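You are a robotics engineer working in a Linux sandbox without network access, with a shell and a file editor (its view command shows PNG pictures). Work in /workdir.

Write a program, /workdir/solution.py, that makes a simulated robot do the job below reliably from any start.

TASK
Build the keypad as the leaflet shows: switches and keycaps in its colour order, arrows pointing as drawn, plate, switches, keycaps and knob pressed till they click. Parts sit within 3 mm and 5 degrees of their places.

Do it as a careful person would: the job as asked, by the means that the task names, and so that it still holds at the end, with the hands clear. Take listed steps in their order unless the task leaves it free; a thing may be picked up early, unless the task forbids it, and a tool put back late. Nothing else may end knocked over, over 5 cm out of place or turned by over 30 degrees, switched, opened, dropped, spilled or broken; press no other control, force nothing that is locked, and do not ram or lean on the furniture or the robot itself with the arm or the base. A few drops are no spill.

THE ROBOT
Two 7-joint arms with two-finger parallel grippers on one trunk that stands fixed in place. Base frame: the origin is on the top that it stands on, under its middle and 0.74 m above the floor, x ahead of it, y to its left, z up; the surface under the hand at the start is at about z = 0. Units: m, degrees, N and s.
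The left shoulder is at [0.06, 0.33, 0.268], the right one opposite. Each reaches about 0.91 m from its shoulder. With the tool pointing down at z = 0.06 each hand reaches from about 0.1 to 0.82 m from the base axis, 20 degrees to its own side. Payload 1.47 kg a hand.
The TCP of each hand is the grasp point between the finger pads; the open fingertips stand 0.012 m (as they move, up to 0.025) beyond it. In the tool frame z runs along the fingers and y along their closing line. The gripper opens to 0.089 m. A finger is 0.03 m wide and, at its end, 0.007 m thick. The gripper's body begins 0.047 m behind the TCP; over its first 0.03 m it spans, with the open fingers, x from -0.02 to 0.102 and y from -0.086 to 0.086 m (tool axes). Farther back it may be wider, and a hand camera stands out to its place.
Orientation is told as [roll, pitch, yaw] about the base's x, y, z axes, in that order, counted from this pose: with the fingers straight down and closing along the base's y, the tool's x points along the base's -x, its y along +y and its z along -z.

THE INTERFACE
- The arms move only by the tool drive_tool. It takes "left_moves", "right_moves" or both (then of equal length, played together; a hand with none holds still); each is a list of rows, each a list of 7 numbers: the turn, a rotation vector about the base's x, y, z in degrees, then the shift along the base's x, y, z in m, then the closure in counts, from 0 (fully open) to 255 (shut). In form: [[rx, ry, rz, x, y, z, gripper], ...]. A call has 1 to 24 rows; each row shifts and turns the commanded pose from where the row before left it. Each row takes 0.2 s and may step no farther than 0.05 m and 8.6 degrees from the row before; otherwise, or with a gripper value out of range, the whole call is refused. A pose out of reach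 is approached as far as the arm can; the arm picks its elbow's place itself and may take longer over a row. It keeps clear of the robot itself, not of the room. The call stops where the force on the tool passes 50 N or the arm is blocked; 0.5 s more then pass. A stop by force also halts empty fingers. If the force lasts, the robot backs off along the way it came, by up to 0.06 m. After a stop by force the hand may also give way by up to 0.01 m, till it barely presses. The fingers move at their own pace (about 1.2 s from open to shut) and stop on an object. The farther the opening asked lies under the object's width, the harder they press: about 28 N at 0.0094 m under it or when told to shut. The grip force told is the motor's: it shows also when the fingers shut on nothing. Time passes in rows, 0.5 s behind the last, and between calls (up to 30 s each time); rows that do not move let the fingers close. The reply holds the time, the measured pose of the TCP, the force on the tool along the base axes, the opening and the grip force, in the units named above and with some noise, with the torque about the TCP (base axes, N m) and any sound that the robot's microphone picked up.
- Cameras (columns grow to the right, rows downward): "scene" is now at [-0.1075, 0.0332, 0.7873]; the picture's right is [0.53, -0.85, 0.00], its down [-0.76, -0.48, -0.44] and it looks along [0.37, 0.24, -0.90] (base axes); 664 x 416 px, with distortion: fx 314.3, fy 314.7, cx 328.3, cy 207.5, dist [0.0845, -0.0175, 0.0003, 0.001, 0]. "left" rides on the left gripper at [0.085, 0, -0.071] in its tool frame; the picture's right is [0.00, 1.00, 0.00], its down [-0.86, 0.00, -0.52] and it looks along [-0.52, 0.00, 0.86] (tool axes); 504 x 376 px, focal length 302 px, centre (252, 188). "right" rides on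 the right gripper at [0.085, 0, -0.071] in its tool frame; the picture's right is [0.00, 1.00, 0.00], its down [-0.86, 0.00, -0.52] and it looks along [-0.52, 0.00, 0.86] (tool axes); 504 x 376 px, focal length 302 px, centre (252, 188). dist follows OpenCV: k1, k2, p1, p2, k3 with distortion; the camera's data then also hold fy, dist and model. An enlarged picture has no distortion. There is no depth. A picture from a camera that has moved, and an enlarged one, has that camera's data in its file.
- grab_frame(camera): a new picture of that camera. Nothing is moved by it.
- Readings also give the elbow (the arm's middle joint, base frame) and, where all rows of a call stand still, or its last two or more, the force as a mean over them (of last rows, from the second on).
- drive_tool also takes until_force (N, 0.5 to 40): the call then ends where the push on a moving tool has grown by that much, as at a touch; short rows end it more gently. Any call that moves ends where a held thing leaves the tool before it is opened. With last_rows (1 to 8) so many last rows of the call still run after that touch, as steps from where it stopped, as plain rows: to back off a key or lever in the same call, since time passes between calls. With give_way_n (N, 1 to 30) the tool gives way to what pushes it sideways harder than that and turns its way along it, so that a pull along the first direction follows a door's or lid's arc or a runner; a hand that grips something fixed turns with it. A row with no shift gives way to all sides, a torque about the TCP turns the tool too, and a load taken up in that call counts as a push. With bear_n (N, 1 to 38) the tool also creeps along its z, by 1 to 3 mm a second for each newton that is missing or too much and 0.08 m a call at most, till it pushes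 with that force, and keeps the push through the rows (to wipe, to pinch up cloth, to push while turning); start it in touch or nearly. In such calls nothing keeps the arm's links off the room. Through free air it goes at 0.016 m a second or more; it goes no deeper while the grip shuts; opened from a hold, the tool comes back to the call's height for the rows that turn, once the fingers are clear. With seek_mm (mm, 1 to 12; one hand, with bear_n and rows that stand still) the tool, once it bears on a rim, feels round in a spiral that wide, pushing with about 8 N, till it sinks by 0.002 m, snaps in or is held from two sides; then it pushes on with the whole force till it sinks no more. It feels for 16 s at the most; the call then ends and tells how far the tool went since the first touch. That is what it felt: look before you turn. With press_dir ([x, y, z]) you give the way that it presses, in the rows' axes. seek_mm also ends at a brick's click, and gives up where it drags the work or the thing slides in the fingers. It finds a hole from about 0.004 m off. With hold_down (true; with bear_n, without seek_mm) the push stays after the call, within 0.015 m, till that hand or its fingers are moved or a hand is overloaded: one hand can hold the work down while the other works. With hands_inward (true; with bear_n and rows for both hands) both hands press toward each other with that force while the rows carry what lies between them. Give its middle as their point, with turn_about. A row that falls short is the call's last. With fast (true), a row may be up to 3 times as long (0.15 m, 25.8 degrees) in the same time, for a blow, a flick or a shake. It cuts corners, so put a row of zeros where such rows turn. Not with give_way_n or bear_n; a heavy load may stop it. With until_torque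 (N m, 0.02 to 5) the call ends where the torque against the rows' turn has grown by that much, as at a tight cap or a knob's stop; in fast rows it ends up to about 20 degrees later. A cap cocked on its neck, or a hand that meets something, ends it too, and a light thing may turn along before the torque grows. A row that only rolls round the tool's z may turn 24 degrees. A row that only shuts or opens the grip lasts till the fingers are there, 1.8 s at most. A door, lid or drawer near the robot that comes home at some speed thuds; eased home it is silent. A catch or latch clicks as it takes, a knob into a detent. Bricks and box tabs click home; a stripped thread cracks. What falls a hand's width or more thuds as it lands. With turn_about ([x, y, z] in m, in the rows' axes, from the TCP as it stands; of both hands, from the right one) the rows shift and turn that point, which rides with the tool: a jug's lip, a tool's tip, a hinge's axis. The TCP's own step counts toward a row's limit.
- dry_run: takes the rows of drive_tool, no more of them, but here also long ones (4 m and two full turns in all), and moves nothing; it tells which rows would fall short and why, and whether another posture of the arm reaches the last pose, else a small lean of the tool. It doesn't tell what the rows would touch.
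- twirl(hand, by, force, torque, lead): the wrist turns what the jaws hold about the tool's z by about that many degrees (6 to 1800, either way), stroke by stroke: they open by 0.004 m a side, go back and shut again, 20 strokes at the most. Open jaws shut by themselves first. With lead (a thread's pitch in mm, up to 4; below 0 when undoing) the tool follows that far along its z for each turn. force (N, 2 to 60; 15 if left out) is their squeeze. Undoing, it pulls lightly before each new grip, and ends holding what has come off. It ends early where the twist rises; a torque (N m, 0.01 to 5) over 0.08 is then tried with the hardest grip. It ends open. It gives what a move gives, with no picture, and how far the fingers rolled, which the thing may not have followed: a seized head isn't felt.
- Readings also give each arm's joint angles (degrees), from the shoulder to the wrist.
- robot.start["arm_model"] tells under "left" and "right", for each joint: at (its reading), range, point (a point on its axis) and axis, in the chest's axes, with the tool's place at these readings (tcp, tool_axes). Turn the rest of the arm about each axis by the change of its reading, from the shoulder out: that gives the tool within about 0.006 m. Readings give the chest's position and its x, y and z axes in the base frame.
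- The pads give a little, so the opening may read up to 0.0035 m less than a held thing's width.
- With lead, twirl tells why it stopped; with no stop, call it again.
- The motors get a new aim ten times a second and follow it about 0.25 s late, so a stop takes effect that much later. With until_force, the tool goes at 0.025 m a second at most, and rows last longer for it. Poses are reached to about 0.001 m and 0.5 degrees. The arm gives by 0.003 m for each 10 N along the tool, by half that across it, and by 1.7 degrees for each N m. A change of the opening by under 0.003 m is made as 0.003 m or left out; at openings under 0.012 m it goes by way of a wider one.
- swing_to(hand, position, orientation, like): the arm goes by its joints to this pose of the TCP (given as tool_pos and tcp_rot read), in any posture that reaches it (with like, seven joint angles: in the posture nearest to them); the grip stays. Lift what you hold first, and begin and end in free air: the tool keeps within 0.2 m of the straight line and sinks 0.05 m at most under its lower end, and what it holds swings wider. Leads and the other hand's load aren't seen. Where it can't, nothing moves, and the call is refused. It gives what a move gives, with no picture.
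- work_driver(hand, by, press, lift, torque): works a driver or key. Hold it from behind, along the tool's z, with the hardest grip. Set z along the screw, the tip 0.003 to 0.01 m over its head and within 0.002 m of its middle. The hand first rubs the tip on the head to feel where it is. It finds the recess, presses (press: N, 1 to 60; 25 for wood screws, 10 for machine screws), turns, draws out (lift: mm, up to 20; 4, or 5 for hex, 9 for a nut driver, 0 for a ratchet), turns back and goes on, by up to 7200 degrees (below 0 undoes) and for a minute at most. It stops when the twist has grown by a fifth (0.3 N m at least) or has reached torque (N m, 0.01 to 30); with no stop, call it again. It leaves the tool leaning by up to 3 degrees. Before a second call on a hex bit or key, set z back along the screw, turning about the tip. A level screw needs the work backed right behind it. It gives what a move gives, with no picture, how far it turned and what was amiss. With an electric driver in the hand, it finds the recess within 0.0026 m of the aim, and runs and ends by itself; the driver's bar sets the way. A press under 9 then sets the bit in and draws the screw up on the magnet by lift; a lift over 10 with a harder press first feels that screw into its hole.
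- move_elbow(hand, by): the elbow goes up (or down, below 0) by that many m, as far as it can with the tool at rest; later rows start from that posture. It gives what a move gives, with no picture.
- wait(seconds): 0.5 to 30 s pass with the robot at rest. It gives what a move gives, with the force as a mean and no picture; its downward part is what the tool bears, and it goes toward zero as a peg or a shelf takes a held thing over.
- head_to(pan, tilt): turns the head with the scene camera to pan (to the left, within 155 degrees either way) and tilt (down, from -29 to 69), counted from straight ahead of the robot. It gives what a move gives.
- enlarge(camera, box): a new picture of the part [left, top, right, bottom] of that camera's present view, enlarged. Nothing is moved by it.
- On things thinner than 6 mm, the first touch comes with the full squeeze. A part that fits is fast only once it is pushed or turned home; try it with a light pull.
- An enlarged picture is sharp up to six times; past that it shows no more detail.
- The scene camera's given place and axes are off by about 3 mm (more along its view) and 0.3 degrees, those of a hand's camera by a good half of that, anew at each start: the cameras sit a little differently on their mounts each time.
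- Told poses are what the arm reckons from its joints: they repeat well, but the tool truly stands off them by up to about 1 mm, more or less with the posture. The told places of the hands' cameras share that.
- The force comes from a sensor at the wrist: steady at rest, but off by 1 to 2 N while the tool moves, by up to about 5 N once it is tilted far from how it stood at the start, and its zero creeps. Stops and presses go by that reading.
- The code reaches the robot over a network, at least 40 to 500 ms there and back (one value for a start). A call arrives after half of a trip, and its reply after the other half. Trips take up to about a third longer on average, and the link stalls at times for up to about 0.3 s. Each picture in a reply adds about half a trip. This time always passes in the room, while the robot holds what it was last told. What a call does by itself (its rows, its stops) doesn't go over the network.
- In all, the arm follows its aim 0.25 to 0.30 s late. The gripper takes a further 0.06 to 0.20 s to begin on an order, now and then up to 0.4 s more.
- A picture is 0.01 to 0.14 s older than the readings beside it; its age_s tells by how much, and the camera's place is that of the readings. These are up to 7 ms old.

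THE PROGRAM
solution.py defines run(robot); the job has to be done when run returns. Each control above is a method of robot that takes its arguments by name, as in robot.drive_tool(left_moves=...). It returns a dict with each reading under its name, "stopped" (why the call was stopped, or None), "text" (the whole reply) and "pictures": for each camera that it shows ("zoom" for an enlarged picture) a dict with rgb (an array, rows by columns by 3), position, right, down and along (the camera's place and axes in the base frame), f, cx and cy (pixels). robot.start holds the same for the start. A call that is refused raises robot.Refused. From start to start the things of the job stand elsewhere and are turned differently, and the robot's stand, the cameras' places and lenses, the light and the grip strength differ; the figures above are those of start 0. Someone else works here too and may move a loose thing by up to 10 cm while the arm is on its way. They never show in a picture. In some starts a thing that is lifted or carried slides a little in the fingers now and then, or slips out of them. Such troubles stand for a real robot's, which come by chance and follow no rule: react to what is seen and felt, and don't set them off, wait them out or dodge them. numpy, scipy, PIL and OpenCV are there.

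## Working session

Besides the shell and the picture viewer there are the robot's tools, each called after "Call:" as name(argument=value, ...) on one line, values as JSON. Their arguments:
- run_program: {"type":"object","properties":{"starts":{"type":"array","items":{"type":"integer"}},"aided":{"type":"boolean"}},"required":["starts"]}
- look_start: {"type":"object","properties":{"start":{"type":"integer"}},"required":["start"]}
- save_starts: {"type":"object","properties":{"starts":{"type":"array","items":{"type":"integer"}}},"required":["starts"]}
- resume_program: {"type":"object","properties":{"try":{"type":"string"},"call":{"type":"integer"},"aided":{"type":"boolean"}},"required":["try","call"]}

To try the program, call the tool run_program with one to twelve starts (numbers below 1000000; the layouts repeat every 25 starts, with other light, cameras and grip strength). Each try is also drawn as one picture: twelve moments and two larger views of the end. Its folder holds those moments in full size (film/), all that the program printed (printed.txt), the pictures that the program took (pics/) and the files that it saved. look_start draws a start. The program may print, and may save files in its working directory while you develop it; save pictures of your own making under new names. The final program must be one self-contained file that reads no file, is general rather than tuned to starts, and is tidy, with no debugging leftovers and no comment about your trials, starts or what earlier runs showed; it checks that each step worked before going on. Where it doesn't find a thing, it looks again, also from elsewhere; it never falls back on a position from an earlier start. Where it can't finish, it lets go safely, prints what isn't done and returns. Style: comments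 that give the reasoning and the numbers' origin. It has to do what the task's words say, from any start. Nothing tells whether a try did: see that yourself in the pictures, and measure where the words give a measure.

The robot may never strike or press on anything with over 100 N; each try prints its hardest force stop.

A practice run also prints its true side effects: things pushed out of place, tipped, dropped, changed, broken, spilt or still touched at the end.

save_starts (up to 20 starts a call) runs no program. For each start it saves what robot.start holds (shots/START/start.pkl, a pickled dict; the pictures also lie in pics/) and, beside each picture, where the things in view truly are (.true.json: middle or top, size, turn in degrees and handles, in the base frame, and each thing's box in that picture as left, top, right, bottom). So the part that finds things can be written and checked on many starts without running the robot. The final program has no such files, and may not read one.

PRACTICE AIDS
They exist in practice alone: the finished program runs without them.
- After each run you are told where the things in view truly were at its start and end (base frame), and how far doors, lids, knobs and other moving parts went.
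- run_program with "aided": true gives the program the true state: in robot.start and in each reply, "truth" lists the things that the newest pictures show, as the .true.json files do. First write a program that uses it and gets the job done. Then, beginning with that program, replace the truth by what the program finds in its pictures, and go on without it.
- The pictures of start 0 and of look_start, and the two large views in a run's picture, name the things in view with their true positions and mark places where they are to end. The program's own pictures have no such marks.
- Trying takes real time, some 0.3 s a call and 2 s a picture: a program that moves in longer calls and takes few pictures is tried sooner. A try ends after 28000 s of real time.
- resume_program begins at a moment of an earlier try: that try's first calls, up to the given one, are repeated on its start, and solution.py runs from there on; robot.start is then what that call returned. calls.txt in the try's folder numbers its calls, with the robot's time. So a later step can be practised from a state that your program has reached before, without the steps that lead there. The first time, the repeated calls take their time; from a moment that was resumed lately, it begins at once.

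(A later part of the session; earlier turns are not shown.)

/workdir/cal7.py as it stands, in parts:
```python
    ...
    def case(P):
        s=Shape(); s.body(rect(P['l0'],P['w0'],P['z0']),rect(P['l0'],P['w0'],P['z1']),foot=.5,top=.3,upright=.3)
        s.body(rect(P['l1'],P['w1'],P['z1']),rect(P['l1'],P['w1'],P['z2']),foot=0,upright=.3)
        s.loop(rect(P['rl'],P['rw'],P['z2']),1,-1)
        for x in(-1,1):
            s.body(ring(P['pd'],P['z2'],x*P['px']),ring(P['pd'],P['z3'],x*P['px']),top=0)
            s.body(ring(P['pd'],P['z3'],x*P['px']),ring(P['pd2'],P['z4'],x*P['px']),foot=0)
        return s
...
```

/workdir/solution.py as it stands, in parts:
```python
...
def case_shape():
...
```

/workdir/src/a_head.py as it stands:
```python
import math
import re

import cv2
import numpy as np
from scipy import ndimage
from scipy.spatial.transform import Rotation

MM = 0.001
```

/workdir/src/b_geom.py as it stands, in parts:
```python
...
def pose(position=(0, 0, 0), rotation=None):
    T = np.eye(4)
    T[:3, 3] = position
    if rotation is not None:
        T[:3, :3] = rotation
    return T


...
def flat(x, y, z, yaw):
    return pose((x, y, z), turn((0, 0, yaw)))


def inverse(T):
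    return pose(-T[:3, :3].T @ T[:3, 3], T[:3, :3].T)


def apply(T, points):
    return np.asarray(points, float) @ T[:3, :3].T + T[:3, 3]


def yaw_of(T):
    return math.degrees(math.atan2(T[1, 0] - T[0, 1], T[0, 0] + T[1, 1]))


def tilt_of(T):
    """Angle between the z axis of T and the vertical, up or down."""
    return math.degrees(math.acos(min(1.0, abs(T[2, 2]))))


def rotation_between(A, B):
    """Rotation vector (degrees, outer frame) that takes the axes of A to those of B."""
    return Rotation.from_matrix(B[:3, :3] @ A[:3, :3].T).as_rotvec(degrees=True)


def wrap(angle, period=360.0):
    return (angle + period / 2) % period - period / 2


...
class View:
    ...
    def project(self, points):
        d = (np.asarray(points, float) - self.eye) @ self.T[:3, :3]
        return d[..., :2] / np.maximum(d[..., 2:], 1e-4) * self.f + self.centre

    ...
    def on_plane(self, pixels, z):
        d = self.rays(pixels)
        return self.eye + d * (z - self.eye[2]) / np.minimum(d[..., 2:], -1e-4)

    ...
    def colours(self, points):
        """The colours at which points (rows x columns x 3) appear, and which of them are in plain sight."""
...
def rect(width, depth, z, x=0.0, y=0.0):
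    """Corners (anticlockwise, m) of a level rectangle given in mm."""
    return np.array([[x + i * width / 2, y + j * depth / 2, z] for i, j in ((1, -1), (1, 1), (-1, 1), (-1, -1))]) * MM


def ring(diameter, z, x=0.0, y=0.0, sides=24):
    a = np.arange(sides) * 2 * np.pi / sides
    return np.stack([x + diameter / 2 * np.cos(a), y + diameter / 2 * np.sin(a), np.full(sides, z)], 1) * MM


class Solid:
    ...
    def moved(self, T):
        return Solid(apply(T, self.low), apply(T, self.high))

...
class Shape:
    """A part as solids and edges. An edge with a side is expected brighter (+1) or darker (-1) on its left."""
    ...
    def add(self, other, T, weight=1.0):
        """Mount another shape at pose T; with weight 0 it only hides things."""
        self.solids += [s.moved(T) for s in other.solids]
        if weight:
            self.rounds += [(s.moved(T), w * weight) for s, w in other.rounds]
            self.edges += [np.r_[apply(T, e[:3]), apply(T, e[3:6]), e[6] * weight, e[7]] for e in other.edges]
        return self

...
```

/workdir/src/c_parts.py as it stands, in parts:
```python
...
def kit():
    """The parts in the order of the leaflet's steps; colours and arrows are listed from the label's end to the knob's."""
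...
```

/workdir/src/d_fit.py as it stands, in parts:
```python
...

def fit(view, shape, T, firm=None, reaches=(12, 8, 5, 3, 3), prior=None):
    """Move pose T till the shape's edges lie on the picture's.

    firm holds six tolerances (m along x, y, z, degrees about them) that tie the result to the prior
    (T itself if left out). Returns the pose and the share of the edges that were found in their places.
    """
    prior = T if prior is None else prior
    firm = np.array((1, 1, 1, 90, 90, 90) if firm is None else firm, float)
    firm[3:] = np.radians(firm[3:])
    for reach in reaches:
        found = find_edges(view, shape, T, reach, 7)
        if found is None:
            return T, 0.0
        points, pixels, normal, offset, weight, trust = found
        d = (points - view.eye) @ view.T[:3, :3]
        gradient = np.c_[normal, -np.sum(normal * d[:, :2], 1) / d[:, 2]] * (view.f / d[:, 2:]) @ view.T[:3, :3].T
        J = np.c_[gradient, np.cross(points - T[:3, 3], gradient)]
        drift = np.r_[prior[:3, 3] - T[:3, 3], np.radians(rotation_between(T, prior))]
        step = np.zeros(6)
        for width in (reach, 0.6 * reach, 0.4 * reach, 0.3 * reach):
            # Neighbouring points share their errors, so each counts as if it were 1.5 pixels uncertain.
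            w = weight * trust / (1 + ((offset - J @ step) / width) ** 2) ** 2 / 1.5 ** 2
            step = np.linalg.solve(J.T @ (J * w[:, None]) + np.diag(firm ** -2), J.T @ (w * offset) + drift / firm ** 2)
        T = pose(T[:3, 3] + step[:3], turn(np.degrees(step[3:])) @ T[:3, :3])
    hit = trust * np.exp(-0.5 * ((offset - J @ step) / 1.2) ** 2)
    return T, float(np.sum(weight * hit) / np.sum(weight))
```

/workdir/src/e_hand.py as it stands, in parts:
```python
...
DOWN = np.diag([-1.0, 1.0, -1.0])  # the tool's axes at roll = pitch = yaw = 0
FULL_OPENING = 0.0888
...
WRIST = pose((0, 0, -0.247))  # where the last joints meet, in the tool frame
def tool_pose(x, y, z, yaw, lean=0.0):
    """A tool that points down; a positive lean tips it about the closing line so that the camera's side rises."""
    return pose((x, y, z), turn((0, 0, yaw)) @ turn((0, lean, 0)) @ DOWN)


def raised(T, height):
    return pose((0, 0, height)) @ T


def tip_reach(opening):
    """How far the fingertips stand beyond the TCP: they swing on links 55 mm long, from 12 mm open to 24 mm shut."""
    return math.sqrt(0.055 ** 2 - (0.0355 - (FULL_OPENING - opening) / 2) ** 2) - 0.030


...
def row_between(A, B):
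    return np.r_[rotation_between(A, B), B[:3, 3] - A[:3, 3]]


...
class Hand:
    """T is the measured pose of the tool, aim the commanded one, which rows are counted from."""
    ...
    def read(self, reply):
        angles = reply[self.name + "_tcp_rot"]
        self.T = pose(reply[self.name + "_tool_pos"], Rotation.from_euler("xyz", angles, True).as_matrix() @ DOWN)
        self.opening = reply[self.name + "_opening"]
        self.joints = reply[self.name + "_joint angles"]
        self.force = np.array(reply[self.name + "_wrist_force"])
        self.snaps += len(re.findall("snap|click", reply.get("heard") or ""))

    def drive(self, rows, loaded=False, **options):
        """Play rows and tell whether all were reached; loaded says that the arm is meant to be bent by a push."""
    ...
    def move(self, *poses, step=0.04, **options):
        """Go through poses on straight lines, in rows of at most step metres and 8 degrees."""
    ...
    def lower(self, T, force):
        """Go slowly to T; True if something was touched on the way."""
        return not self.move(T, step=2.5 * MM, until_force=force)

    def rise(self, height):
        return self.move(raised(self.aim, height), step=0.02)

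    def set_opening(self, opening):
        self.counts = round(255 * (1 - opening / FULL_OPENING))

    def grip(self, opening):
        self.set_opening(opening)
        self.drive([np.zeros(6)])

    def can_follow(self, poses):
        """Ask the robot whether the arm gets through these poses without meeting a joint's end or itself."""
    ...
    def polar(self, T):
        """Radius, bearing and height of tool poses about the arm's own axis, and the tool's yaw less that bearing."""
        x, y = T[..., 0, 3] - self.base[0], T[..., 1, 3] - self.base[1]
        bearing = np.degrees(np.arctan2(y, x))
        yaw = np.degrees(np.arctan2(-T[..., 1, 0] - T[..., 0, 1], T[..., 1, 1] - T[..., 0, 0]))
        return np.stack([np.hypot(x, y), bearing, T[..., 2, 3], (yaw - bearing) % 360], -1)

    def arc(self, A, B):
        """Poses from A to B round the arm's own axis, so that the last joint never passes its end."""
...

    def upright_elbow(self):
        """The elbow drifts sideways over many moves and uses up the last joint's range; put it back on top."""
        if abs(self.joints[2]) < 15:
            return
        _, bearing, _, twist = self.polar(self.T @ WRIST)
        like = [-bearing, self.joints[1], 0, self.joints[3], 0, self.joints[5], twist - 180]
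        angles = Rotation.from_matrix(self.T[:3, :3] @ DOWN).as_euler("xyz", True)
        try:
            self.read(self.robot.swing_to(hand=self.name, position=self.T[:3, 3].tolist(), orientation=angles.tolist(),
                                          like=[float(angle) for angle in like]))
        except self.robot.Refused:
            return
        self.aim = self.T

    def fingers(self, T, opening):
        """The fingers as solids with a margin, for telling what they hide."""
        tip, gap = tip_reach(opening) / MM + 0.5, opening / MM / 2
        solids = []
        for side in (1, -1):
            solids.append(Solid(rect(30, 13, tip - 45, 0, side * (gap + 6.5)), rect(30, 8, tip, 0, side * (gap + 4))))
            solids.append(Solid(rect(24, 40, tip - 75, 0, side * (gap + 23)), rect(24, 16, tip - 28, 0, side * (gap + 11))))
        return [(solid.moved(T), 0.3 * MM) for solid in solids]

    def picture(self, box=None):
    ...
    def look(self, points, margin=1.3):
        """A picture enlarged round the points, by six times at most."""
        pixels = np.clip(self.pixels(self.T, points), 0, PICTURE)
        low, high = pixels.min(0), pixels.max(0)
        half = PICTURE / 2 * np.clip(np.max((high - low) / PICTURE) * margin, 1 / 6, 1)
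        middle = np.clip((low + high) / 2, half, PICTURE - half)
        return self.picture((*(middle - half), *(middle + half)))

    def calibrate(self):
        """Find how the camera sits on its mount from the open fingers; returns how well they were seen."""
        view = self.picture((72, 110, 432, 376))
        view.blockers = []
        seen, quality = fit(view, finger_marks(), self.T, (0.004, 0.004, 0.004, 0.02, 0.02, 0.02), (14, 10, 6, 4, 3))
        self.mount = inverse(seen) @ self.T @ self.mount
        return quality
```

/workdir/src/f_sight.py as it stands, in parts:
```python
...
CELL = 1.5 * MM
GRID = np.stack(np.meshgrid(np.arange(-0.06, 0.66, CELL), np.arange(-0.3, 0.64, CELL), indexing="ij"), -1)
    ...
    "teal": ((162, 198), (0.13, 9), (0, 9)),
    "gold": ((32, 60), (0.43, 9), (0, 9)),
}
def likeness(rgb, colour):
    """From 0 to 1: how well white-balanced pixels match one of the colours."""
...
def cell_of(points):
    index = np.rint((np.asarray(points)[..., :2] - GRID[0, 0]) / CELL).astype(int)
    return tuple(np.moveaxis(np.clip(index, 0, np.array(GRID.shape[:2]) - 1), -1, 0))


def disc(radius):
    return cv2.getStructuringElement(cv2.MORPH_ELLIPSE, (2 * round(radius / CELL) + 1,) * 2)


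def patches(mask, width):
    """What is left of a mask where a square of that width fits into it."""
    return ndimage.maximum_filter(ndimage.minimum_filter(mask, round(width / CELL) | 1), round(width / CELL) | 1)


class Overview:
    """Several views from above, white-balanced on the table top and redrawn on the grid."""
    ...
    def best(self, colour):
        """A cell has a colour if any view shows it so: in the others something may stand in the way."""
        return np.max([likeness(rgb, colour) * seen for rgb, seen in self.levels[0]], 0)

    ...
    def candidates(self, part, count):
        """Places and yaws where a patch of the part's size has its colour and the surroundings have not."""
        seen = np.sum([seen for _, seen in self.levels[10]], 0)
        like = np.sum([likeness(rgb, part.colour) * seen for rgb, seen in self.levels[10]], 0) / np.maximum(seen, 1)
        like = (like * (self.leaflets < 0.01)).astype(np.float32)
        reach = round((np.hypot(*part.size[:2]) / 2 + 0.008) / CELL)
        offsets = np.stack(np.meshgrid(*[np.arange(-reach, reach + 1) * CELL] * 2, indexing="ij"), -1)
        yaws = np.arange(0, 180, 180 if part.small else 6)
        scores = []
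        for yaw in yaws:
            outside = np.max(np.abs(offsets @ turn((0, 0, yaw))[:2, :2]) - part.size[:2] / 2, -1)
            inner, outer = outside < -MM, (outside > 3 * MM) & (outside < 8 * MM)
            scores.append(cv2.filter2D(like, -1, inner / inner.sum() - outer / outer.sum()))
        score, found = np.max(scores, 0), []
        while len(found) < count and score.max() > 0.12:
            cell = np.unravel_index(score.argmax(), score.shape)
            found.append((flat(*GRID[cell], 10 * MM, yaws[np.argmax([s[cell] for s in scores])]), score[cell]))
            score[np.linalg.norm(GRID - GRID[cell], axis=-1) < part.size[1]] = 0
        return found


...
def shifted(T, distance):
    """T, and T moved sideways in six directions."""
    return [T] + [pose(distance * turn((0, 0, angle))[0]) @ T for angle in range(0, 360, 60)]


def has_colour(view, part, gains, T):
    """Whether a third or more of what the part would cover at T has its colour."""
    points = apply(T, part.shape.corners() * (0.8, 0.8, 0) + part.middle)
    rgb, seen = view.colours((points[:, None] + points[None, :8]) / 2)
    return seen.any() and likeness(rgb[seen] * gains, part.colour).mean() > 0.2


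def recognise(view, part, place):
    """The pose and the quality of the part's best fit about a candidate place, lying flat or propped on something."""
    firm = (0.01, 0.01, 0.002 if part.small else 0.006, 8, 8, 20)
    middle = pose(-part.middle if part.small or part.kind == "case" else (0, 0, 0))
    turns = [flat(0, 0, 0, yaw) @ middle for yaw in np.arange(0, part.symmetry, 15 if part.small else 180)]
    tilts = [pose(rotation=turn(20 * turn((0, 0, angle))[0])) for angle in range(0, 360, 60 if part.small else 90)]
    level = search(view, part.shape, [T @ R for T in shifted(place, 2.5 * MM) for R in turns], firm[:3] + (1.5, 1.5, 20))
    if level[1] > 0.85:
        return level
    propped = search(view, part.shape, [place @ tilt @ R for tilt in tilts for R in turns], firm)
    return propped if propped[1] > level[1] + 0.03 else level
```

```bash
cd /workdir && grep -h -o "'[a-z_ ]*mean[a-z_ ]*'" runs/01*/log.txt | sort | uniq -c; grep -h "HEARD\|snap" runs/01[3-9]*/log.txt | head -5; grep -h -o "stopped[^;]*" runs/0*/calls.txt | sort | uniq -c | sort -rn | head -8; sed -n 1,12p runs/017_start8/calls.txt | cut -c1-200; grep -n "cap" runs/016_start8/log.txt | cut -c1-170 | head -30
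```

```text
push # 80 t 119.1 [397.5 194.   47.6] -160.1 1.5 F [-9.6  3.9 24.1] M [0.12, 0.19, 0.07] op 0.0145 24.1  [('heard', 'snap')]
push # 159 t 218.0 [322.7 165.6  46.4] 20.4 0.1 F [-6.9  5.5 39. ] M [0.21, 0.16, 0.07] op 0.0201 28.1  [('heard', 'snap, snap')]
push # 12 t 104.8 [357.5 179.   45.3] -159.6 0.1 F [-13.2   4.6  34. ] M [0.16, 0.35, 0.0] op 0.0 22.3  [('heard', 'snap')]
push # 14 t 107.0 [358.  179.5  45.4] -159.1 0.4 F [-7.5  4.1 33.7] M [0.12, 0.22, -0.02] op 0.0 22.5  [('heard', 'snap')]
push # 70 t 179.0 [384.  189.4  55.2] -159.3 0.4 F [-4.2  1.6 14.5] M [0.0, 0.13, 0.02] op 0.0 22.2  [('heard', 'snap')]
1 5.2 s drive_tool
2 10.9 s drive_tool
3 11.2 s enlarge
4 12.9 s drive_tool
5 13.3 s enlarge
6 15.6 s drive_tool
7 18.9 s drive_tool
8 19.3 s enlarge
9 20.7 s drive_tool
10 22.2 s drive_tool
11 23.7 s drive_tool
12 25.0 s drive_tool
17:capture (0.8, 0) [ 0.5 -0.   7.1] -> [ 0.2 -0.4  1.3] [0.  0.2 0.7] 0.0145
18:capture (-0.8, 0) [-1.3  0.3  7.2] -> [-1.   0.3  5.3] [ 0.  -0.1  0.1] 0.0145
19:capture (0, 0.8) [-0.2  0.2  7.3] -> [ 0.1 -0.   4.3] [-0.2  0.   0. ] 0.0145
20:capture (1.3, 0) [ 0.8 -0.   7.5] -> [ 0.7 -0.3  1.4] [0.6 0.1 1. ] 0.0145
21:capture (0, -1.3) [-0.4 -0.4  6.5] -> [ 0.5 -0.2  1.3] [ 0.  -0.1  0.9] 0.0145
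22:capture (-1.8, 0) [-1.   0.2  7. ] -> [-2.1 -0.   5. ] [-0.1 -0.2  0.3] 0.0145
23:capture (0, 0) [-0.2  0.   6.9] -> [0.  0.2 4.5] [-0.3  0.   0.2] 0.0145
35:teal keycap p=[404.7  375.43   7.32] yaw=-106.04 tilt=0.17 0.9187726340218608
39:capture (0, 0) [ 0.7 -0.6  6. ] -> [-0.8 -0.3 -0.2] [0.6 0.4 0.7] 0.0182
40:capture (0.8, 0) [ 0.6 -0.7  5.9] -> [-0.5 -0.2  0.1] [2.5 1.  0.3] 0.0182
41:capture (-0.8, 0) [-0.2 -0.1  5.5] -> [-0.9 -0.2 -0.2] [0.1 0.3 0.4] 0.0182
42:capture (0, 0.8) [-0.1  1.1  6.3] -> [-1.2  0.6  1.9] [0.4 0.5 0.5] 0.0182
43:capture (1.3, 0) [ 1.4 -0.1  6.2] -> [0.6 0.4 2.2] [2.1 1.2 1.2] 0.0182
44:capture (0, -1.3) [-0.2 -1.   6.2] -> [-0.5 -0.4 -0.1] [0.1 0.  0.6] 0.0182
45:capture (-1.8, 0) [-1.9 -0.3  5.5] -> [-1.3  0.1  1.6] [-0.1 -0.5  0.4] 0.0182
46:capture (0, 0) [ 0.3 -0.6  5.8] -> [-0.5 -0.1 -0.2] [0.2 0.2 0.8] 0.0182
50:cap p=[384.12 189.09  28.63] yaw=-159.99 tilt=0.20 0.8913543601610542
65:cap p=[384.1  189.07  28.7 ] yaw=-159.74 tilt=0.33 0.8779352949727262 {'name': 'teal keycap', 'centre': [0.383, 0.189, 0.033], 'size': [0.018, 0.018, 0.011], 'yaw': -1
```

```bash
cd /workdir && python3 - <<'E'
s=open('src/d_fit.py').read()
s=s.replace('''    firm holds six tolerances (m along x, y, z, degrees about them) that tie the result to the prior
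    (T itself if left out). Returns the pose and the share of the edges that were found in their places.
    """
    prior = T if prior is None else prior
    firm = np.array((1, 1, 1, 90, 90, 90) if firm is None else firm, float)
    firm[3:] = np.radians(firm[3:])
''','''    firm holds six tolerances (mm along its x, y, z, degrees about them) that tie the result to the prior
    (T itself if left out). Returns the pose and the share of the edges that were found in their places.
    """
    prior = T if prior is None else prior
    axes = np.kron(np.eye(2), prior[:3, :3])
    spring = axes @ np.diag(np.r_[np.multiply(firm[:3], MM), np.radians(firm[3:])] ** -2) @ axes.T
''').replace("def fit(view, shape, T, firm=None, reaches","def fit(view, shape, T, firm, reaches")
s=s.replace("np.diag(firm ** -2), J.T @ (w * offset) + drift / firm ** 2)","spring, J.T @ (w * offset) + spring @ drift)")
open('src/d_fit.py','w').write(s)

s=open('src/e_hand.py').read()
s=s.replace("(0.004, 0.004, 0.004, 0.02, 0.02, 0.02)","(4, 4, 4, 0.02, 0.02, 0.02)")
i=s.index('    def upright_elbow'); j=s.index('    def fingers')
s=s[:i]+'''    def reaches(self, poses):
        """A quick first test: the last joint is 22 degrees or more from its end, and the wrist within the arm's range."""
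        wrist = self.polar(poses @ WRIST)
        twists = np.abs(np.stack([wrist[..., 3], self.polar(poses)[..., 3]]) - 180).max(0)
        return (twists < 158) & (wrist[..., 0] > 0.183) & (wrist[..., 0] < 0.68)

    def upright_elbow(self):
        """The elbow drifts sideways over many moves and uses up the last joint's range; put it back on top."""
        if abs(self.joints[2]) > 15:
            self.read(self.robot.move_elbow(hand=self.name, by=0.2))

'''+s[j:]
open('src/e_hand.py','w').write(s)

s=open('src/f_sight.py').read()
s=s.replace("firm = (0.01, 0.01, 0.002 if part.small else 0.006, 8, 8, 20)","firm = (10, 10, 4 if part.small else 6, 8, 8, 20)")
open('src/f_sight.py','w').write(s)
E
cat > src/g_room.py <<'E'


# ---------------------------------------------------------------------------
# Room for the hand: a map of heights, and the ways to take hold of a part
# ---------------------------------------------------------------------------

HOLDER_TOP = 6 * MM


def stamp(heights, shape, T):
    """Raise the map to the top of each of the shape's solids."""
    for solid in shape.solids:
        corners = apply(T, solid.corners)
        cover = np.zeros(heights.shape, np.uint8)
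        cv2.fillConvexPoly(cover, cv2.convexHull(np.int32(np.stack(cell_of(corners)[::-1], 1))), 1)
        np.maximum(heights, corners[:, 2].max(), out=heights, where=cover > 0)


def fixed_heights(overview, parts, base):
    """Heights of all that is no part of the kit."""
    near = np.zeros(GRID.shape[:2], np.float32)
    for part in parts:
        stamp(near, part.shape, part.T)
    near = cv2.dilate(near, disc(0.009)) > 0
    grey = overview.best("grey") > 0.5
    # What is broad and isn't the table top is a holder. Anything else, like the tray, is at most 3 cm high.
    covered = ~overview.bare & overview.seen
    heights = HOLDER_TOP * patches(covered & (grey | ~near | ~patches(~grey & covered, 0.04)), 0.04)
    heights[patches(covered & ~grey & ~near, 0.014)] = 0.03
    for centre, radius, top in ((base, 0.064, 0.02), (base, 0.048, 0.2), ((0, 0), 0.055, 0.2)):
        heights[np.linalg.norm(GRID - centre, axis=-1) < radius] = top
    return np.maximum(heights, overview.leaflets).astype(np.float32)


def hand_points(closed, opened):
    """Points on the hand in the tool frame, with the fingers anywhere between two openings."""
    tip, points = tip_reach(closed) / MM, []
    for back in (0, 7, 14, 21, 28, 35, 45, 55):
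        outer = opened / MM / 2 + np.interp(back, (0, 20, 35, 55), (8, 11, 20, 42))
        across = np.linspace(closed / MM / 2, outer, 4) if back == 0 else (outer,) if back < 30 else (outer, outer - 12, 0)
        points += [(x, side * y, tip - back) for x in np.linspace(-15, 15, 6) for y in across for side in (1, -1)]
    points += [(x, y, z) for x in (60, 85, 106) for y in (-26, 0, 26) for z in (-44, -110)]
    return np.vstack([np.array(points) * MM] + [ring(100, z, sides=12) for z in (-70, -140, -220, -300)])


def part_points(part):
    """Points on the underside of a part."""
    x, y = (np.linspace(-size / 2, size / 2, round(size / 0.008) + 1) for size in part.size[:2])
    return np.stack(np.meshgrid(x, y, [0.0]), -1).reshape(-1, 3)


class Obstacles:
    """The fixed things and some parts, widened by a narrow and by a wide margin."""

    def __init__(self, fixed, parts):
        self.heights = fixed.copy()
        for part in parts:
            stamp(self.heights, part.shape, part.T)
        self.widened = {wide: cv2.dilate(self.heights, disc(4.5 * MM if wide else 1.5 * MM)) for wide in (False, True)}

    def clear(self, poses, points, wide=False):
        """For each pose: whether all points stay a millimetre above everything."""
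        placed = points @ np.swapaxes(poses[..., :3, :3], -1, -2) + poses[..., None, :3, 3]
        return np.all(placed[..., 2] > self.widened[wide][cell_of(placed)] + MM, -1)


# width: between the gripped faces. seat: height of its underside in the built keypad. entry: the height at which it
# first meets the keypad on its way down. fine: (x, height) of the fingertips with which it can be built in; the
# fingers are 30 wide and the keys 19 apart, so they stand off toward the end of the row that is still empty.
# rough: (x, width, heights of the fingertips, top of the face) for merely moving it. All in mm.
Kind = namedtuple("Kind", "width seat entry fine rough")
KINDS = {
    "case": Kind(50, 0, 0, (), [(x, 50, (2, 7.3), 15) for x in (0, -25, 25, -48, 48)]),
    "board": Kind(9, 11.7, 15, ((32, 5),), ((40, 9, (4.5,), 10), (40, 6, (10.6,), 19))),
    "plate": Kind(50, 16, 32, [(x, z) for z in (-1.5, 1.3) for x in (0, -20, 20)], [(x, 50, (-4, 1.3), 5.5) for x in (0, -25, 25)]),
    "switch": Kind(14.5, 16, 21, ((5, 6.3), (5, 7.3)), ((0, 14.5, (1.5, 4.5, 7.3), 11.6),)),
    "cap": Kind(18.2, 27.6, 31.2, ((6.5, 1.3), (6.5, 4), (6.5, 7.1)), ((0, 18.2, (1.3, 4, 7.1), 11.2),)),
    "knob": Kind(20, 23, 32, ((0, 3), (0, 7.3), (7, 3), (7, 7.3)), ((0, 20, (2, 7.3), 15),)),
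}

# tool: its pose in the part's frame. askew: how far the closing fingers will turn the part. width and opening in m.
Grasp = namedtuple("Grasp", "tool askew width opening fine cost")


def gripping(x, height, yaw, width, lean=0.0, offset=0.0):
    """The tool's pose in a part's frame, with the fingertips' lowest corner at that height (mm)."""
    tips = tool_pose(offset * MM, 0, (height + 15 * abs(math.sin(math.radians(lean)))) * MM, 0, lean)
    return flat(x * MM, 0, 0, yaw) @ tips @ pose((0, 0, -tip_reach(width * MM)))


def fine_grasps(part):
    """Upright grasps that close across the row, with the camera at either end."""
    kind = KINDS[part.kind]
    opening = (kind.width + (8 if part.small else 11)) * MM
    return [Grasp(gripping(x, height, yaw, kind.width), 0, kind.width * MM, opening, True, 0.7 * rank)
            for rank, (x, height) in enumerate(kind.fine) for yaw in (0, 180)]


def rough_grasps(part):
    """All grasps that hold the part well enough to carry it; the cost grows as the pads bite less."""
    grasps = []
    for x, width, heights, top in KINDS[part.kind].rough:
        is_round = part.kind in ("knob", "board")
        yaws = range(0, 360, 15 if is_round else 90 if part.small else 180)
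        askews = (0, -15, 15, -28, 28) if part.small and not is_round else (0,)
        for height, lean, offset in product(heights, (0, -12, 12, -19, 19, -25, 25), (0, -7, 7)):
            # The pads end 1.5 mm before the tips; a flat face reaches some way toward the lower corner.
            slope = math.tan(math.radians(lean))
            bite = top - height - 1.5 - (14.5 - (0 if is_round else 4)) * abs(slope) - offset * slope
            if bite < 2.3:
                continue
            for yaw, askew in product(yaws, askews):
                span = width * (math.cos(math.radians(askew)) + abs(math.sin(math.radians(askew))))
                cost = 6 + 8 / bite + abs(lean) / 15 + abs(askew) / 9 + abs(offset) / 15 + (0 if is_round else abs(x) / 30)
                tool = gripping(x, height, yaw + askew, width, lean, offset)
                grasps.append(Grasp(tool, askew, width * MM, round(span + (8 if part.small else 11)) * MM, False, cost))
    return grasps
E
cat > src/h_job.py <<'E'


# ---------------------------------------------------------------------------
# The job
# ---------------------------------------------------------------------------

# Where the camera looks straight down from 0.4 m (x, y, yaw of the tool). The first three cover the work place.
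LOOKOUTS = ((0.31, 0.37, -90), (0.31, 0.28, 90), (0.30, 0.03, 90))
MORE_LOOKOUTS = ((0.18, 0.10, 120), (0.25, -0.10, 0), (0.24, 0.50, -110), (0.40, 0.45, 180))
HOVER = 0.045  # clears every loose part, and what slips out of the fingers doesn't fall far
ATTEMPTS = 10


class Setback(Exception):
    """A step didn't work out; the job goes on from what is then seen."""


class Builder:
    """Builds the keypad with the left hand. The case stands for the keypad, and its shape grows with each step."""

    def __init__(self, robot):
        self.hand = Hand(robot, "left")
        self.parts = kit()
        self.keypad = self.parts[0]
        self.built = []
        self.oriented = False
        self.held = None  # (part, grasp, the part's pose in the tool frame)
        self.fixed = np.full(GRID.shape[:2], 0.03, np.float32)
        self.gains = None

    # -- moving ---------------------------------------------------------------

    def lying(self):
        """The things that lie on the table, as far as they have been found."""
        held = self.held and self.held[0]
        return [part for part in self.parts if part.T is not None and part is not held and part not in self.built]

    def obstacles(self, *ignored):
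        return Obstacles(self.fixed, [part for part in self.lying() if part not in ignored])

    def route(self, goal, then=()):
        """Poses that lead clear of everything to goal, from where the arm can go on to the poses in then."""
        hand, start, obstacles = self.hand, self.hand.aim, self.obstacles()
        points = hand_points(hand.opening, max(hand.opening, 0.03))
        if self.held:
            points = np.vstack([points, apply(self.held[2], part_points(self.held[0]))])
        asked = 0
        for lift, radius in product((0, 0.05, 0.14), (None, 0.3, 0.23)):
            level = max(start[2, 3], goal[2, 3]) + lift
            ends = [raised(T, level - T[2, 3]) for T in (start, goal)] if lift else [start, goal]
            # At a middling radius the upright hand turns freely, clear of both its own base and the leaflet.
            vias = [flat(*hand.base, z, bearing) @ tool_pose(radius, 0, 0, twist)
                    for _, bearing, z, twist in hand.polar(np.array(ends))] if radius else []
            stops = [start, ends[0], *vias, ends[1], goal]
            poses = [T for A, B in zip(stops, stops[1:]) if A is not B for T in hand.arc(A, B)]
            between = np.array(poses[1:-1]).reshape(-1, 4, 4)
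            if obstacles.clear(between, points, True).all() and hand.reaches(between[1:]).all():
                if hand.can_follow(poses + list(then)):
                    return poses
                asked += 1
                if asked == 3:
                    break
        return None

    def follow(self, poses):
        if not self.hand.move(*poses):
            raise Setback("the arm was stopped on its way")

    def go(self, goals, then=lambda goal: ()):
        """Go to the first of the goals that can be reached."""
        self.hand.upright_elbow()
        for goal in goals:
            poses = self.route(goal, then(goal))
            if poses:
                self.follow(poses)
                return goal
        raise Setback("the arm finds no way")

    def viewpoints(self, point, distance, yaws, leans=(0,)):
        """Free tool poses from which the camera looks at the point."""
        poses = np.array([tool_pose(0, 0, 0, yaw, lean) for lean in leans for yaw in yaws])
        cameras = poses @ self.hand.mount
        poses[:, :3, 3] = point - distance * cameras[:, :3, 2] - cameras[:, :3, 3]
        return poses[self.hand.reaches(poses) & self.obstacles().clear(poses, hand_points(0, FULL_OPENING), True)]

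    # -- looking --------------------------------------------------------------

    def survey(self, wanted):
        """Find everything anew from above; if one of the wanted parts is missing, look from more places."""
        hand, before = self.hand, self.keypad.T
        sought = [part for part in self.parts if part not in self.built and not (self.held and part is self.held[0])]
        stands, views = [], []
        for lookouts in (LOOKOUTS, MORE_LOOKOUTS):
            for x, y, yaw in lookouts:
                poses = self.viewpoints(np.array([x, y, 0]), 0.4, (yaw,), (31,))
                if not any(map(self.route, poses)):
                    continue
                stands.append(self.go(poses))
                if self.gains is None and hand.opening > 0.088:
                    hand.calibrate()
                views.append(hand.picture())
            if not views:
                raise Setback("the hand gets to no place to look from")
            overview = Overview(views)
            self.gains = overview.gains
            self.fixed = fixed_heights(overview, self.lying(), hand.base)
            for part in sought:
                part.T = None
            self.identify(sought, overview, stands)
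            self.fixed = fixed_heights(overview, self.lying(), hand.base)
            if all(part.T is not None for part in wanted):
                break
        if before is None or self.keypad.T is None or not is_near(before, self.keypad.T, 8, 8):
            self.oriented = False
        for part in wanted:
            if part.T is None:
                raise Setback(f"the {part.name} is nowhere to be seen")

    def identify(self, parts, overview, stands):
        """Go through each part's candidates, likeliest first, and enlarge them from where they are seen best."""
        candidates = {part: overview.candidates(part, 4) for part in parts}
        for rank in range(4):
            jobs = []
            for part in parts:
                if part.T is None and rank < len(candidates[part]):
                    place = candidates[part][rank]
                    outline = apply(place, rect(*(part.size[:2] / MM + 8), 0))
                    sight = [view.colours(outline[None])[1].sum() - np.linalg.norm((view.eye - place[:3, 3])[:2])
                             for view in overview.views]
                    jobs.append((np.argmax(sight), part, place, outline))
            for index, part, place, outline in sorted(jobs, key=lambda job: -job[0]):
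                if any(other.small and np.linalg.norm(other.T[:2, 3] - place[:2, 3]) < 0.009 for other in self.lying()):
                    continue
                if not is_near(self.hand.aim, stands[index], 20, 5):
                    self.go([stands[index]])
                view = self.hand.look(outline, 1.1)
                self.accept(part, view, *recognise(view, part, place), 7 * MM)

    def accept(self, part, view, T, quality, doubt):
        """Take a fit as the part's pose if shape and colour agree; doubt is how far its height may be off."""
        if quality < (0.5 if part.kind == "knob" else 0.6) or not has_colour(view, part, self.gains, T):
            return False
        if tilt_of(T) < (4 if part.small else 2) and T[2, 2] > 0:
            # The distance is the fit's weak point, so slide it along the line of sight onto what it lies on.
            z = min((0, HOLDER_TOP), key=lambda z: abs(z - T[2, 3]))
            z = z if abs(z - T[2, 3]) < doubt else T[2, 3]
            middle = apply(T, part.middle)
            middle = view.on_plane(view.project(middle), z + part.middle[2])
            T = flat(*middle[:2], z, yaw_of(T))
        part.T = T
        return True

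    def refine(self, part):
        """Look closely at a part from where the hand is; False if it isn't where it was."""
        view = self.hand.look(apply(part.T, part.shape.corners()), 1.7 if part.small else 1.15)
        if self.held:
            view.blockers += [(solid.moved(self.hand.T @ self.held[2]), 1.5 * MM) for solid in self.held[0].shape.solids]
        T, quality = search(view, part.shape, shifted(part.T, 2.5 * MM), (8, 8, 3, 5, 5, 8))
        if quality < 0.7:
            T, quality = max((T, quality), recognise(view, part, part.T @ pose(part.middle)), key=lambda found: found[1])
        if part is self.keypad and abs(wrap(yaw_of(T) - yaw_of(part.T))) > 90:
            T = T @ flat(0, 0, 0, 180)
        return self.accept(part, view, T, quality, 1.5 * MM)

    def relocate(self, part):
        if not self.refine(part):
            part.T = None
            raise Setback(f"the {part.name} has moved")

    def look_in_hand(self, view):
        """Measure how the held part sits between the fingers, which centre it and keep it from rolling."""
        part, grasp, inside = self.held
        expected = self.hand.T @ inside
        guesses = [self.hand.T @ pose((x * MM, 0, z * MM)) @ inside for x, z in ((0, 0), (-2, 0), (2, 0), (0, 2), (0, -2))]
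        T, quality = search(view, part.shape, guesses, (3, 3, 2, 4, 4, 4), expected)
        if quality < 0.5:
            return False
        self.held = part, grasp, inverse(self.hand.T) @ T
        return True

    # -- taking and putting down ----------------------------------------------

    def seat(self, part, keypad=None):
        return (self.keypad.T if keypad is None else keypad) @ pose((part.x * MM, 0, KINDS[part.kind].seat * MM))

    def usable(self, part, keypad):
        """The fine grasps with which the hand can put the part into a keypad at that pose."""
        obstacles = self.obstacles(part, self.keypad)
        goals = [(grasp, self.seat(part, keypad) @ grasp.tool) for grasp in fine_grasps(part)]
        return [grasp for grasp, goal in goals if self.hand.reaches(goal) and self.hand.polar(goal)[0] > 0.195
                and obstacles.clear(goal, hand_points(grasp.width, grasp.opening), True)]

    def grasps(self, part, T, grasps):
        """Of the grasps, those that have room with the part at T, best first, each with the part's like pose."""
        obstacles, found = self.obstacles(part), []
        twist = self.hand.polar(self.hand.aim)[3]
        for key in {(grasp.width, grasp.opening, grasp.fine) for grasp in grasps}:
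            alike = [T @ flat(0, 0, 0, yaw) for yaw in range(0, 360, part.symmetry if key[2] else 360)]
            pairs = [(grasp, U) for grasp in grasps if (grasp.width, grasp.opening, grasp.fine) == key for U in alike]
            goals, points = np.array([U @ grasp.tool for grasp, U in pairs]), hand_points(*key[:2])
            wrists = self.hand.polar(goals @ WRIST)
            costs = 2.5 * ~obstacles.clear(goals, points, True) + np.abs(wrists[:, 3] - twist) / 200
            costs += np.clip(0.21 - wrists[:, 0], 0, 1) * 150 + np.clip(np.abs(wrists[:, 3] - 180) - 130, 0, 90) / 15
            free = self.hand.reaches(goals) & obstacles.clear(goals, points) & (goals[:, 2, 2] < -0.75)
            found += [(costs[i] + pairs[i][0].cost, *pairs[i]) for i in np.flatnonzero(free)]
        return [(grasp, U) for _, grasp, U in sorted(found, key=lambda entry: entry[0])]

    def reach_for(self, part, grasps):
        """Hover over the part with open fingers, after a close look, and return the grasp; None if there is none."""
        hand, seen = self.hand, False
        hand.upright_elbow()
        for _ in range(5):
            for grasp, T in self.grasps(part, part.T, grasps)[:12]:
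                goal = T @ grasp.tool
                hover = goal @ pose((0, 0, -HOVER))
                poses = self.route(hover, [goal])
                if poses:
                    break
            else:
                if seen:
                    return None
                self.go(self.viewpoints(part.T[:3, 3], 0.2, range(0, 360, 30), (0, -20, 25))[:12])
                self.relocate(part)
                seen = True
                continue
            arrived = seen and is_near(hand.aim, hover, 8, 10)
            part.T = T
            hand.set_opening(grasp.opening)
            self.follow(poses)
            if arrived:
                return grasp
            hand.grip(grasp.opening)
            self.relocate(part)
            if not seen:
                for other in self.lying():
                    if other.small and other is not part and np.linalg.norm(other.T[:2, 3] - goal[:2, 3]) < 0.042:
                        self.refine(other)
            seen = True
        raise Setback(f"the {part.name} doesn't keep still")

    def take(self, part, grasps):
        """Pick the part up with the best of the grasps; False if none has room."""
        hand = self.hand
        grasp = self.reach_for(part, grasps)
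        if grasp is None:
            return False
        goal = part.T @ grasp.tool
        if hand.lower(goal, 4):
            short = hand.T[2, 3] - goal[2, 3]
            if short > 1.5 * MM:
                # Something unseen stands under one of the fingers.
                tips = apply(hand.T, hand_points(hand.opening, hand.opening)[:48])
                np.maximum.at(self.fixed, cell_of(tips), tips[:, 2].min())
                raise Setback(f"a finger met something beside the {part.name}")
            hand.rise(0.7 * MM)
        hand.grip(0)
        if abs(hand.opening - grasp.width) > 3.5 * MM:
            hand.grip(grasp.opening)
            raise Setback(f"the fingers missed the {part.name}")
        self.held = part, grasp, inverse(hand.T) @ part.T @ flat(0, 0, 0, grasp.askew)
        hand.rise(HOVER)
        self.check_hold()
        return True

    def check_hold(self):
        part, grasp, _ = self.held
        if self.hand.opening < max(2 * MM, grasp.width - 4.5 * MM):
            self.held = part.T = None
            raise Setback(f"the {part.name} slipped out of the fingers")

    def let_go(self):
        part, grasp, inside = self.held
        part.T, self.held = self.hand.T @ inside, None
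        self.hand.grip(self.hand.opening + 6 * MM)

    def free_places(self, part):
        """Level poses for the part on the bare table, those with much room and a short way there first."""
        taken = (self.obstacles(part).heights > 0) | (np.abs(GRID - (0.27, 0.14)) > (0.2, 0.25)).any(-1)
        room = ndimage.distance_transform_edt(~taken) * CELL
        spots = GRID[::6, ::6][room[::6, ::6] > part.size[1] / 2 + 0.008]
        radius = np.linalg.norm(spots - self.hand.base, axis=1)
        cost = np.linalg.norm(spots - self.hand.T[:2, 3], axis=1) + 3 * np.clip(0.25 - radius, 0, 1)
        cost -= 6 * np.minimum(room[cell_of(spots)], 0.04 + part.size[0] / 4)
        start = yaw_of(self.hand.T @ self.held[2])
        for spot in spots[np.argsort(cost)]:
            for change in sorted(range(-180, 180, 15), key=abs):
                T = flat(*spot, 0, start + change)
                if room[cell_of(apply(T, part_points(part)))].min() > 0.008:
                    yield T

    def put_aside(self):
        """Set the held part down on the table where it can be taken for building or, if it is the case, built on."""
        hand = self.hand
        self.check_hold()
        self.look_in_hand(hand.look(apply(hand.T @ self.held[2], self.held[0].shape.corners()), 1.5))
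        part, grasp, inside = self.held
        obstacles, points = self.obstacles(), hand_points(grasp.width, grasp.opening)
        wanted = fine_grasps(part) if part is self.keypad or self.keypad.T is None else self.usable(part, self.keypad.T)

        def serves(T):
            return self.workable(T) if part is self.keypad else self.grasps(part, T, wanted[:2])

        goals = (T @ inverse(inside) for T in self.free_places(part))
        goals = (G for G in goals if hand.reaches(G) and obstacles.clear(raised(G, 5 * MM), points, True) and serves(G @ inside))
        hover = self.go(islice((raised(G, HOVER) for G in goals), 12), lambda hover: [raised(hover, -HOVER)])
        self.check_hold()
        hand.lower(raised(hover, -HOVER - 3 * MM), 4)
        self.check_hold()
        self.let_go()
        part.T = flat(*part.T[:2, 3], 0, yaw_of(part.T))
        hand.move(hand.aim @ pose((0, 0, -HOVER)))

    def shift(self, part):
        """Move a part to a better place; if its neighbours leave the fingers no room, move one of them first."""
        others = sorted((other for other in self.lying() if other is not part and other.small),
                        key=lambda other: np.linalg.norm(other.T[:2, 3] - part.T[:2, 3]))
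        for thing in [part] + others[:2]:
            if self.take(thing, rough_grasps(thing)):
                return self.put_aside()
        raise Setback(f"the fingers can't get at the {part.name}")

    # -- building -------------------------------------------------------------

    def workable(self, T):
        """Whether the remaining parts can be built into a keypad at that pose."""
        remaining = {part.kind + str(part.x): part for part in self.parts[1:] if part not in self.built}
        return tilt_of(T) < 2 and all(self.usable(part, T) for part in remaining.values())

    def orient(self):
        """Turn the keypad's frame so that the orange label is on its -y side, as in the leaflet."""
        keypad, shares = self.keypad, {}
        label = np.stack(np.meshgrid(np.linspace(-50, -24, 14), [-25.2], np.linspace(4, 9, 3)), -1)[0] * MM
        for half_turn in (0, 180):
            T = keypad.T @ flat(0, 0, 0, half_turn)
            poses = self.viewpoints(T[:3, 3], 0.21, yaw_of(T) + np.array([90, 65, 115, 45, 135]), (0, 12))
            if any(map(self.route, poses)):
                self.go(poses)
                self.relocate(keypad)
                points = apply(keypad.T @ flat(0, 0, 0, half_turn), label)
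                rgb, _ = self.hand.look(points.reshape(-1, 3), 2).colours(points)
                shares[half_turn] = np.mean(likeness(rgb * self.gains / (rgb * self.gains).mean(-1, keepdims=True), "label"))
        if not shares:
            raise Setback("the case's label can't be seen")
        half_turn = max((0, 180), key=lambda angle: shares.get(angle, 0.35))
        keypad.T = keypad.T @ flat(0, 0, 0, half_turn)
        self.oriented = True

    def insert(self):
        """Lower the held part into its seat, feeling for the rim and trying again a little to the side."""
        hand, keypad = self.hand, self.keypad
        part, grasp, _ = self.held
        kind = KINDS[part.kind]
        self.go([raised(self.seat(part) @ grasp.tool, HOVER)], lambda hover: [raised(hover, -HOVER)])
        self.check_hold()
        self.relocate(keypad)
        if not self.workable(keypad.T):
            raise Setback("the keypad has moved")
        above = (kind.entry - kind.seat + 4) * MM
        self.follow([raised(self.seat(part) @ inverse(self.held[2]), above + 3 * MM)])
        for x, y in ((0, 0), (0, 0), (0.6, 0), (-0.6, 0), (0, 0.6), (0, -0.6), (1.1, 0), (-1.1, 0)):
            self.check_hold()
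            self.line_up()
            inside = self.held[2]
            if not is_near(inverse(inside), grasp.tool, 2.5 if part.small else 8, 4 if part.small else 8, part.kind == "knob"):
                raise Setback(f"the {part.name} has slid in the fingers")
            goal = self.seat(part) @ pose((x * MM, y * MM, 0)) @ inverse(inside)
            self.follow([raised(goal, above - 2 * MM)])
            touched = not hand.move(raised(goal, -1.5 * MM), step=MM, until_force=4)
            self.check_hold()
            if touched and hand.T[2, 3] - goal[2, 3] < min(2.4, (kind.entry - kind.seat) * 0.6) * MM:
                return self.let_go()
            hand.move(raised(hand.aim, goal[2, 3] + above - hand.aim[2, 3]), step=0.004)
        raise Setback(f"the {part.name} doesn't go into its seat")

    def line_up(self):
        """Measure the held part and the keypad below it in one picture, so that the camera's own errors cancel."""
        hand, keypad = self.hand, self.keypad
        part, _, inside = self.held
        around = apply(self.seat(part), rect(56, 56, 5) if part.small else rect(135, 55, 0))
        view = hand.look(np.vstack([around, apply(hand.T @ inside, part.shape.corners())]), 1.05)
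        if not self.look_in_hand(view):
            raise Setback(f"the {part.name} can't be made out between the fingers")
        view.blockers += [(solid.moved(hand.T @ self.held[2]), 0.7 * MM) for solid in part.shape.solids]
        T, quality = fit(view, keypad.shape, keypad.T, (1.5, 1.5, 0.02, 0.02, 0.02, 0.5), (10, 6, 4, 3))
        if quality > 0.6:
            keypad.T = T

    def press(self, part):
        """Push the part with the shut fingertips, a few newtons more at a time, till it clicks; tell whether it did."""
        hand = self.hand
        grasp = min(self.usable(part, self.keypad.T), key=lambda g: np.linalg.norm(row_between(hand.aim, self.seat(part) @ g.tool)[:3]))
        yaw = yaw_of(grasp.tool @ pose(rotation=DOWN))
        home = self.seat(part) @ gripping(KINDS[part.kind].fine[0][0] * (part.kind != "plate"), part.size[2] / MM, yaw, 0)
        clear = max(home[2, 3] + 0.008, 0 if part.small else self.keypad.T[2, 3] + 0.036 + tip_reach(0))
        self.follow([raised(hand.aim, clear - hand.aim[2, 3])])
        hand.grip(0)
        self.follow([raised(home, clear - home[2, 3])])
        snaps, rest = hand.snaps, hand.force
        hand.move(raised(home, -2 * MM), step=1.5 * MM, until_force=4)
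        for _ in range(24):
            push = hand.force - rest
            if hand.snaps > snaps or push[2] > 44:
                break
            # The arm gives 0.3 mm a newton, and pushes sideways as it bends: steer that away.
            row = np.r_[0, 0, 0, np.clip(0.12 * push[:2], -0.8, 0.8) * MM, -0.3 * min(5, 46 - push[2]) * MM]
            if not hand.drive([row, np.zeros(6), np.zeros(6)], loaded=True):
                break
        hand.move(raised(home, 2 * MM), step=0.004, loaded=True)
        return hand.snaps > snaps

    def is_seated(self, part):
        """Look at the keypad from above with the fingers open, and tell whether the part lies in its place."""
        hand = self.hand
        hand.set_opening(0.06)
        self.follow([raised(hand.aim, self.seat(part)[2, 3] + 0.085 - hand.aim[2, 3])])
        hand.grip(0.06)
        bare = self.keypad.shape
        self.keypad.shape = self.grown(part)
        found = self.refine(self.keypad)
        self.keypad.shape = bare
        part.T = self.seat(part)
        view = hand.look(apply(part.T, part.shape.corners()), 1.7 if part.small else 1.15)
        view.blockers += [(solid.moved(self.keypad.T), -0.2 * MM) for solid in bare.solids]
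        T, quality = search(view, part.shape, shifted(part.T, 1.5 * MM), (3, 3, 2, 3, 3, 5))
        return found and quality > 0.5 and is_near(T, part.T, 2.5, 4, part.kind == "knob") and has_colour(view, part, self.gains, T)

    def grown(self, part):
        """The keypad's shape with one more part in it; the plate covers the board and most of the case."""
        seat = self.seat(part, np.eye(4))
        if part.kind == "plate":
            return Shape().add(case_shape(), np.eye(4), 0.2).add(self.built[0].shape, self.seat(self.built[0], np.eye(4)), 0).add(part.shape, seat)
        return Shape().add(self.keypad.shape, np.eye(4)).add(part.shape, seat, 0.5)

    def attempt(self, part):
        """One go at getting the part in; returns True once it is."""
        keypad = self.keypad
        if keypad.T is None or part.T is None:
            self.survey([keypad, part])
        if self.held:
            self.put_aside()
        if not self.workable(keypad.T):
            return self.shift(keypad)
        if not self.oriented:
            self.orient()
        if not self.take(part, self.usable(part, keypad.T) + rough_grasps(part)):
            return self.shift(part)
        if not self.held[1].fine:
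            return self.put_aside()
        self.insert()
        if part.kind != "board" and not self.press(part):
            raise Setback(f"the {part.name} doesn't click")
        if not self.is_seated(part):
            part.T = None
            raise Setback(f"the {part.name} isn't in its place")
        keypad.shape = self.grown(part)
        keypad.colour, keypad.symmetry = "slate" if part.kind == "board" else "white", 360
        self.built.append(part)
        return True

    def back_off(self):
        """Get clear after a setback."""
        hand = self.hand
        if hand.T[2, 3] < 0.09:
            hand.rise(min(HOVER, 0.1 - hand.T[2, 3]))
        if self.held and hand.opening < 2 * MM:
            self.held[0].T = self.held = None

    def build(self):
        """Work through the leaflet's steps; returns what stopped the job, or None."""
        for part in self.parts[1:]:
            trouble = "too many regrasps"
            for _ in range(ATTEMPTS):
                try:
                    if self.attempt(part):
                        break
                except Setback as setback:
                    trouble = str(setback)
                    self.back_off()
            else:
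                return trouble
        return None


def run(robot):
    # The left hand reaches everything, so the right one is put out of its way, turning with its arm.
    right = Hand(robot, "right")
    right.rise(0.04)
    right.move(*right.arc(right.aim, tool_pose(0.3, -0.5, 0.34, right.polar(right.T)[3] - 35)))
    builder = Builder(robot)
    builder.hand.rise(0.03)
    trouble = builder.build()
    builder.hand.rise(0.1)
    if trouble:
        print(f"Stopped because {trouble}. Not built in:", ", ".join(p.name for p in builder.parts[1:] if p not in builder.built))
E
python3 - <<'E'
s=open('/workdir/src/a_head.py').read()
s=s.replace("import re\n","import re\nfrom collections import namedtuple\nfrom itertools import islice, product\n")
open('/workdir/src/a_head.py','w').write(s)
s=open('/workdir/src/b_geom.py').read()
s=s.replace('''def wrap(angle''','''def is_near(A, B, millimetres, degrees, any_yaw=False):
    angles = rotation_between(A, B)[:2 if any_yaw else 3]
    return np.linalg.norm(A[:3, 3] - B[:3, 3]) < millimetres * MM and np.linalg.norm(angles) < degrees


def wrap(angle''')
open('/workdir/src/b_geom.py','w').write(s)
s=open('/workdir/src/f_sight.py').read()
s=s.replace('''    "gold": (''','''    "label": ((5, 30), (0.5, 9), (0, 9)),
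    "gold": (''')
s=s.replace("found.append((flat(*GRID[cell], 10 * MM, yaws[np.argmax([s[cell] for s in scores])]), score[cell]))","found.append(flat(*GRID[cell], 10 * MM, yaws[np.argmax([s[cell] for s in scores])]))")
open('/workdir/src/f_sight.py','w').write(s)
E
cat > ex/harness.py <<'E'


# ===== development harness =====
import pickle, time, traceback
_LOG = open('log.txt', 'w'); _KEEP = []; _S = dict(depth=0, n=0, truth={}, t=0, pics=0)
def P(*a): print(f"[{_S['n']:4d} {_S['t']:6.0f}]" + '  ' * _S['depth'], *a, file=_LOG, flush=True)
def desc(T): return 'None' if T is None else f"({T[0,3]/MM:.1f},{T[1,3]/MM:.1f},{T[2,3]/MM:.1f} y{yaw_of(T):.1f} t{tilt_of(T):.1f})"
def _d(x):
    if isinstance(x, Part): return x.name
    if isinstance(x, Grasp): return f"G(fine={x.fine} askew={x.askew} c={x.cost:.1f} {desc(x.tool)})"
    if isinstance(x, np.ndarray) and x.shape == (4, 4): return desc(x)
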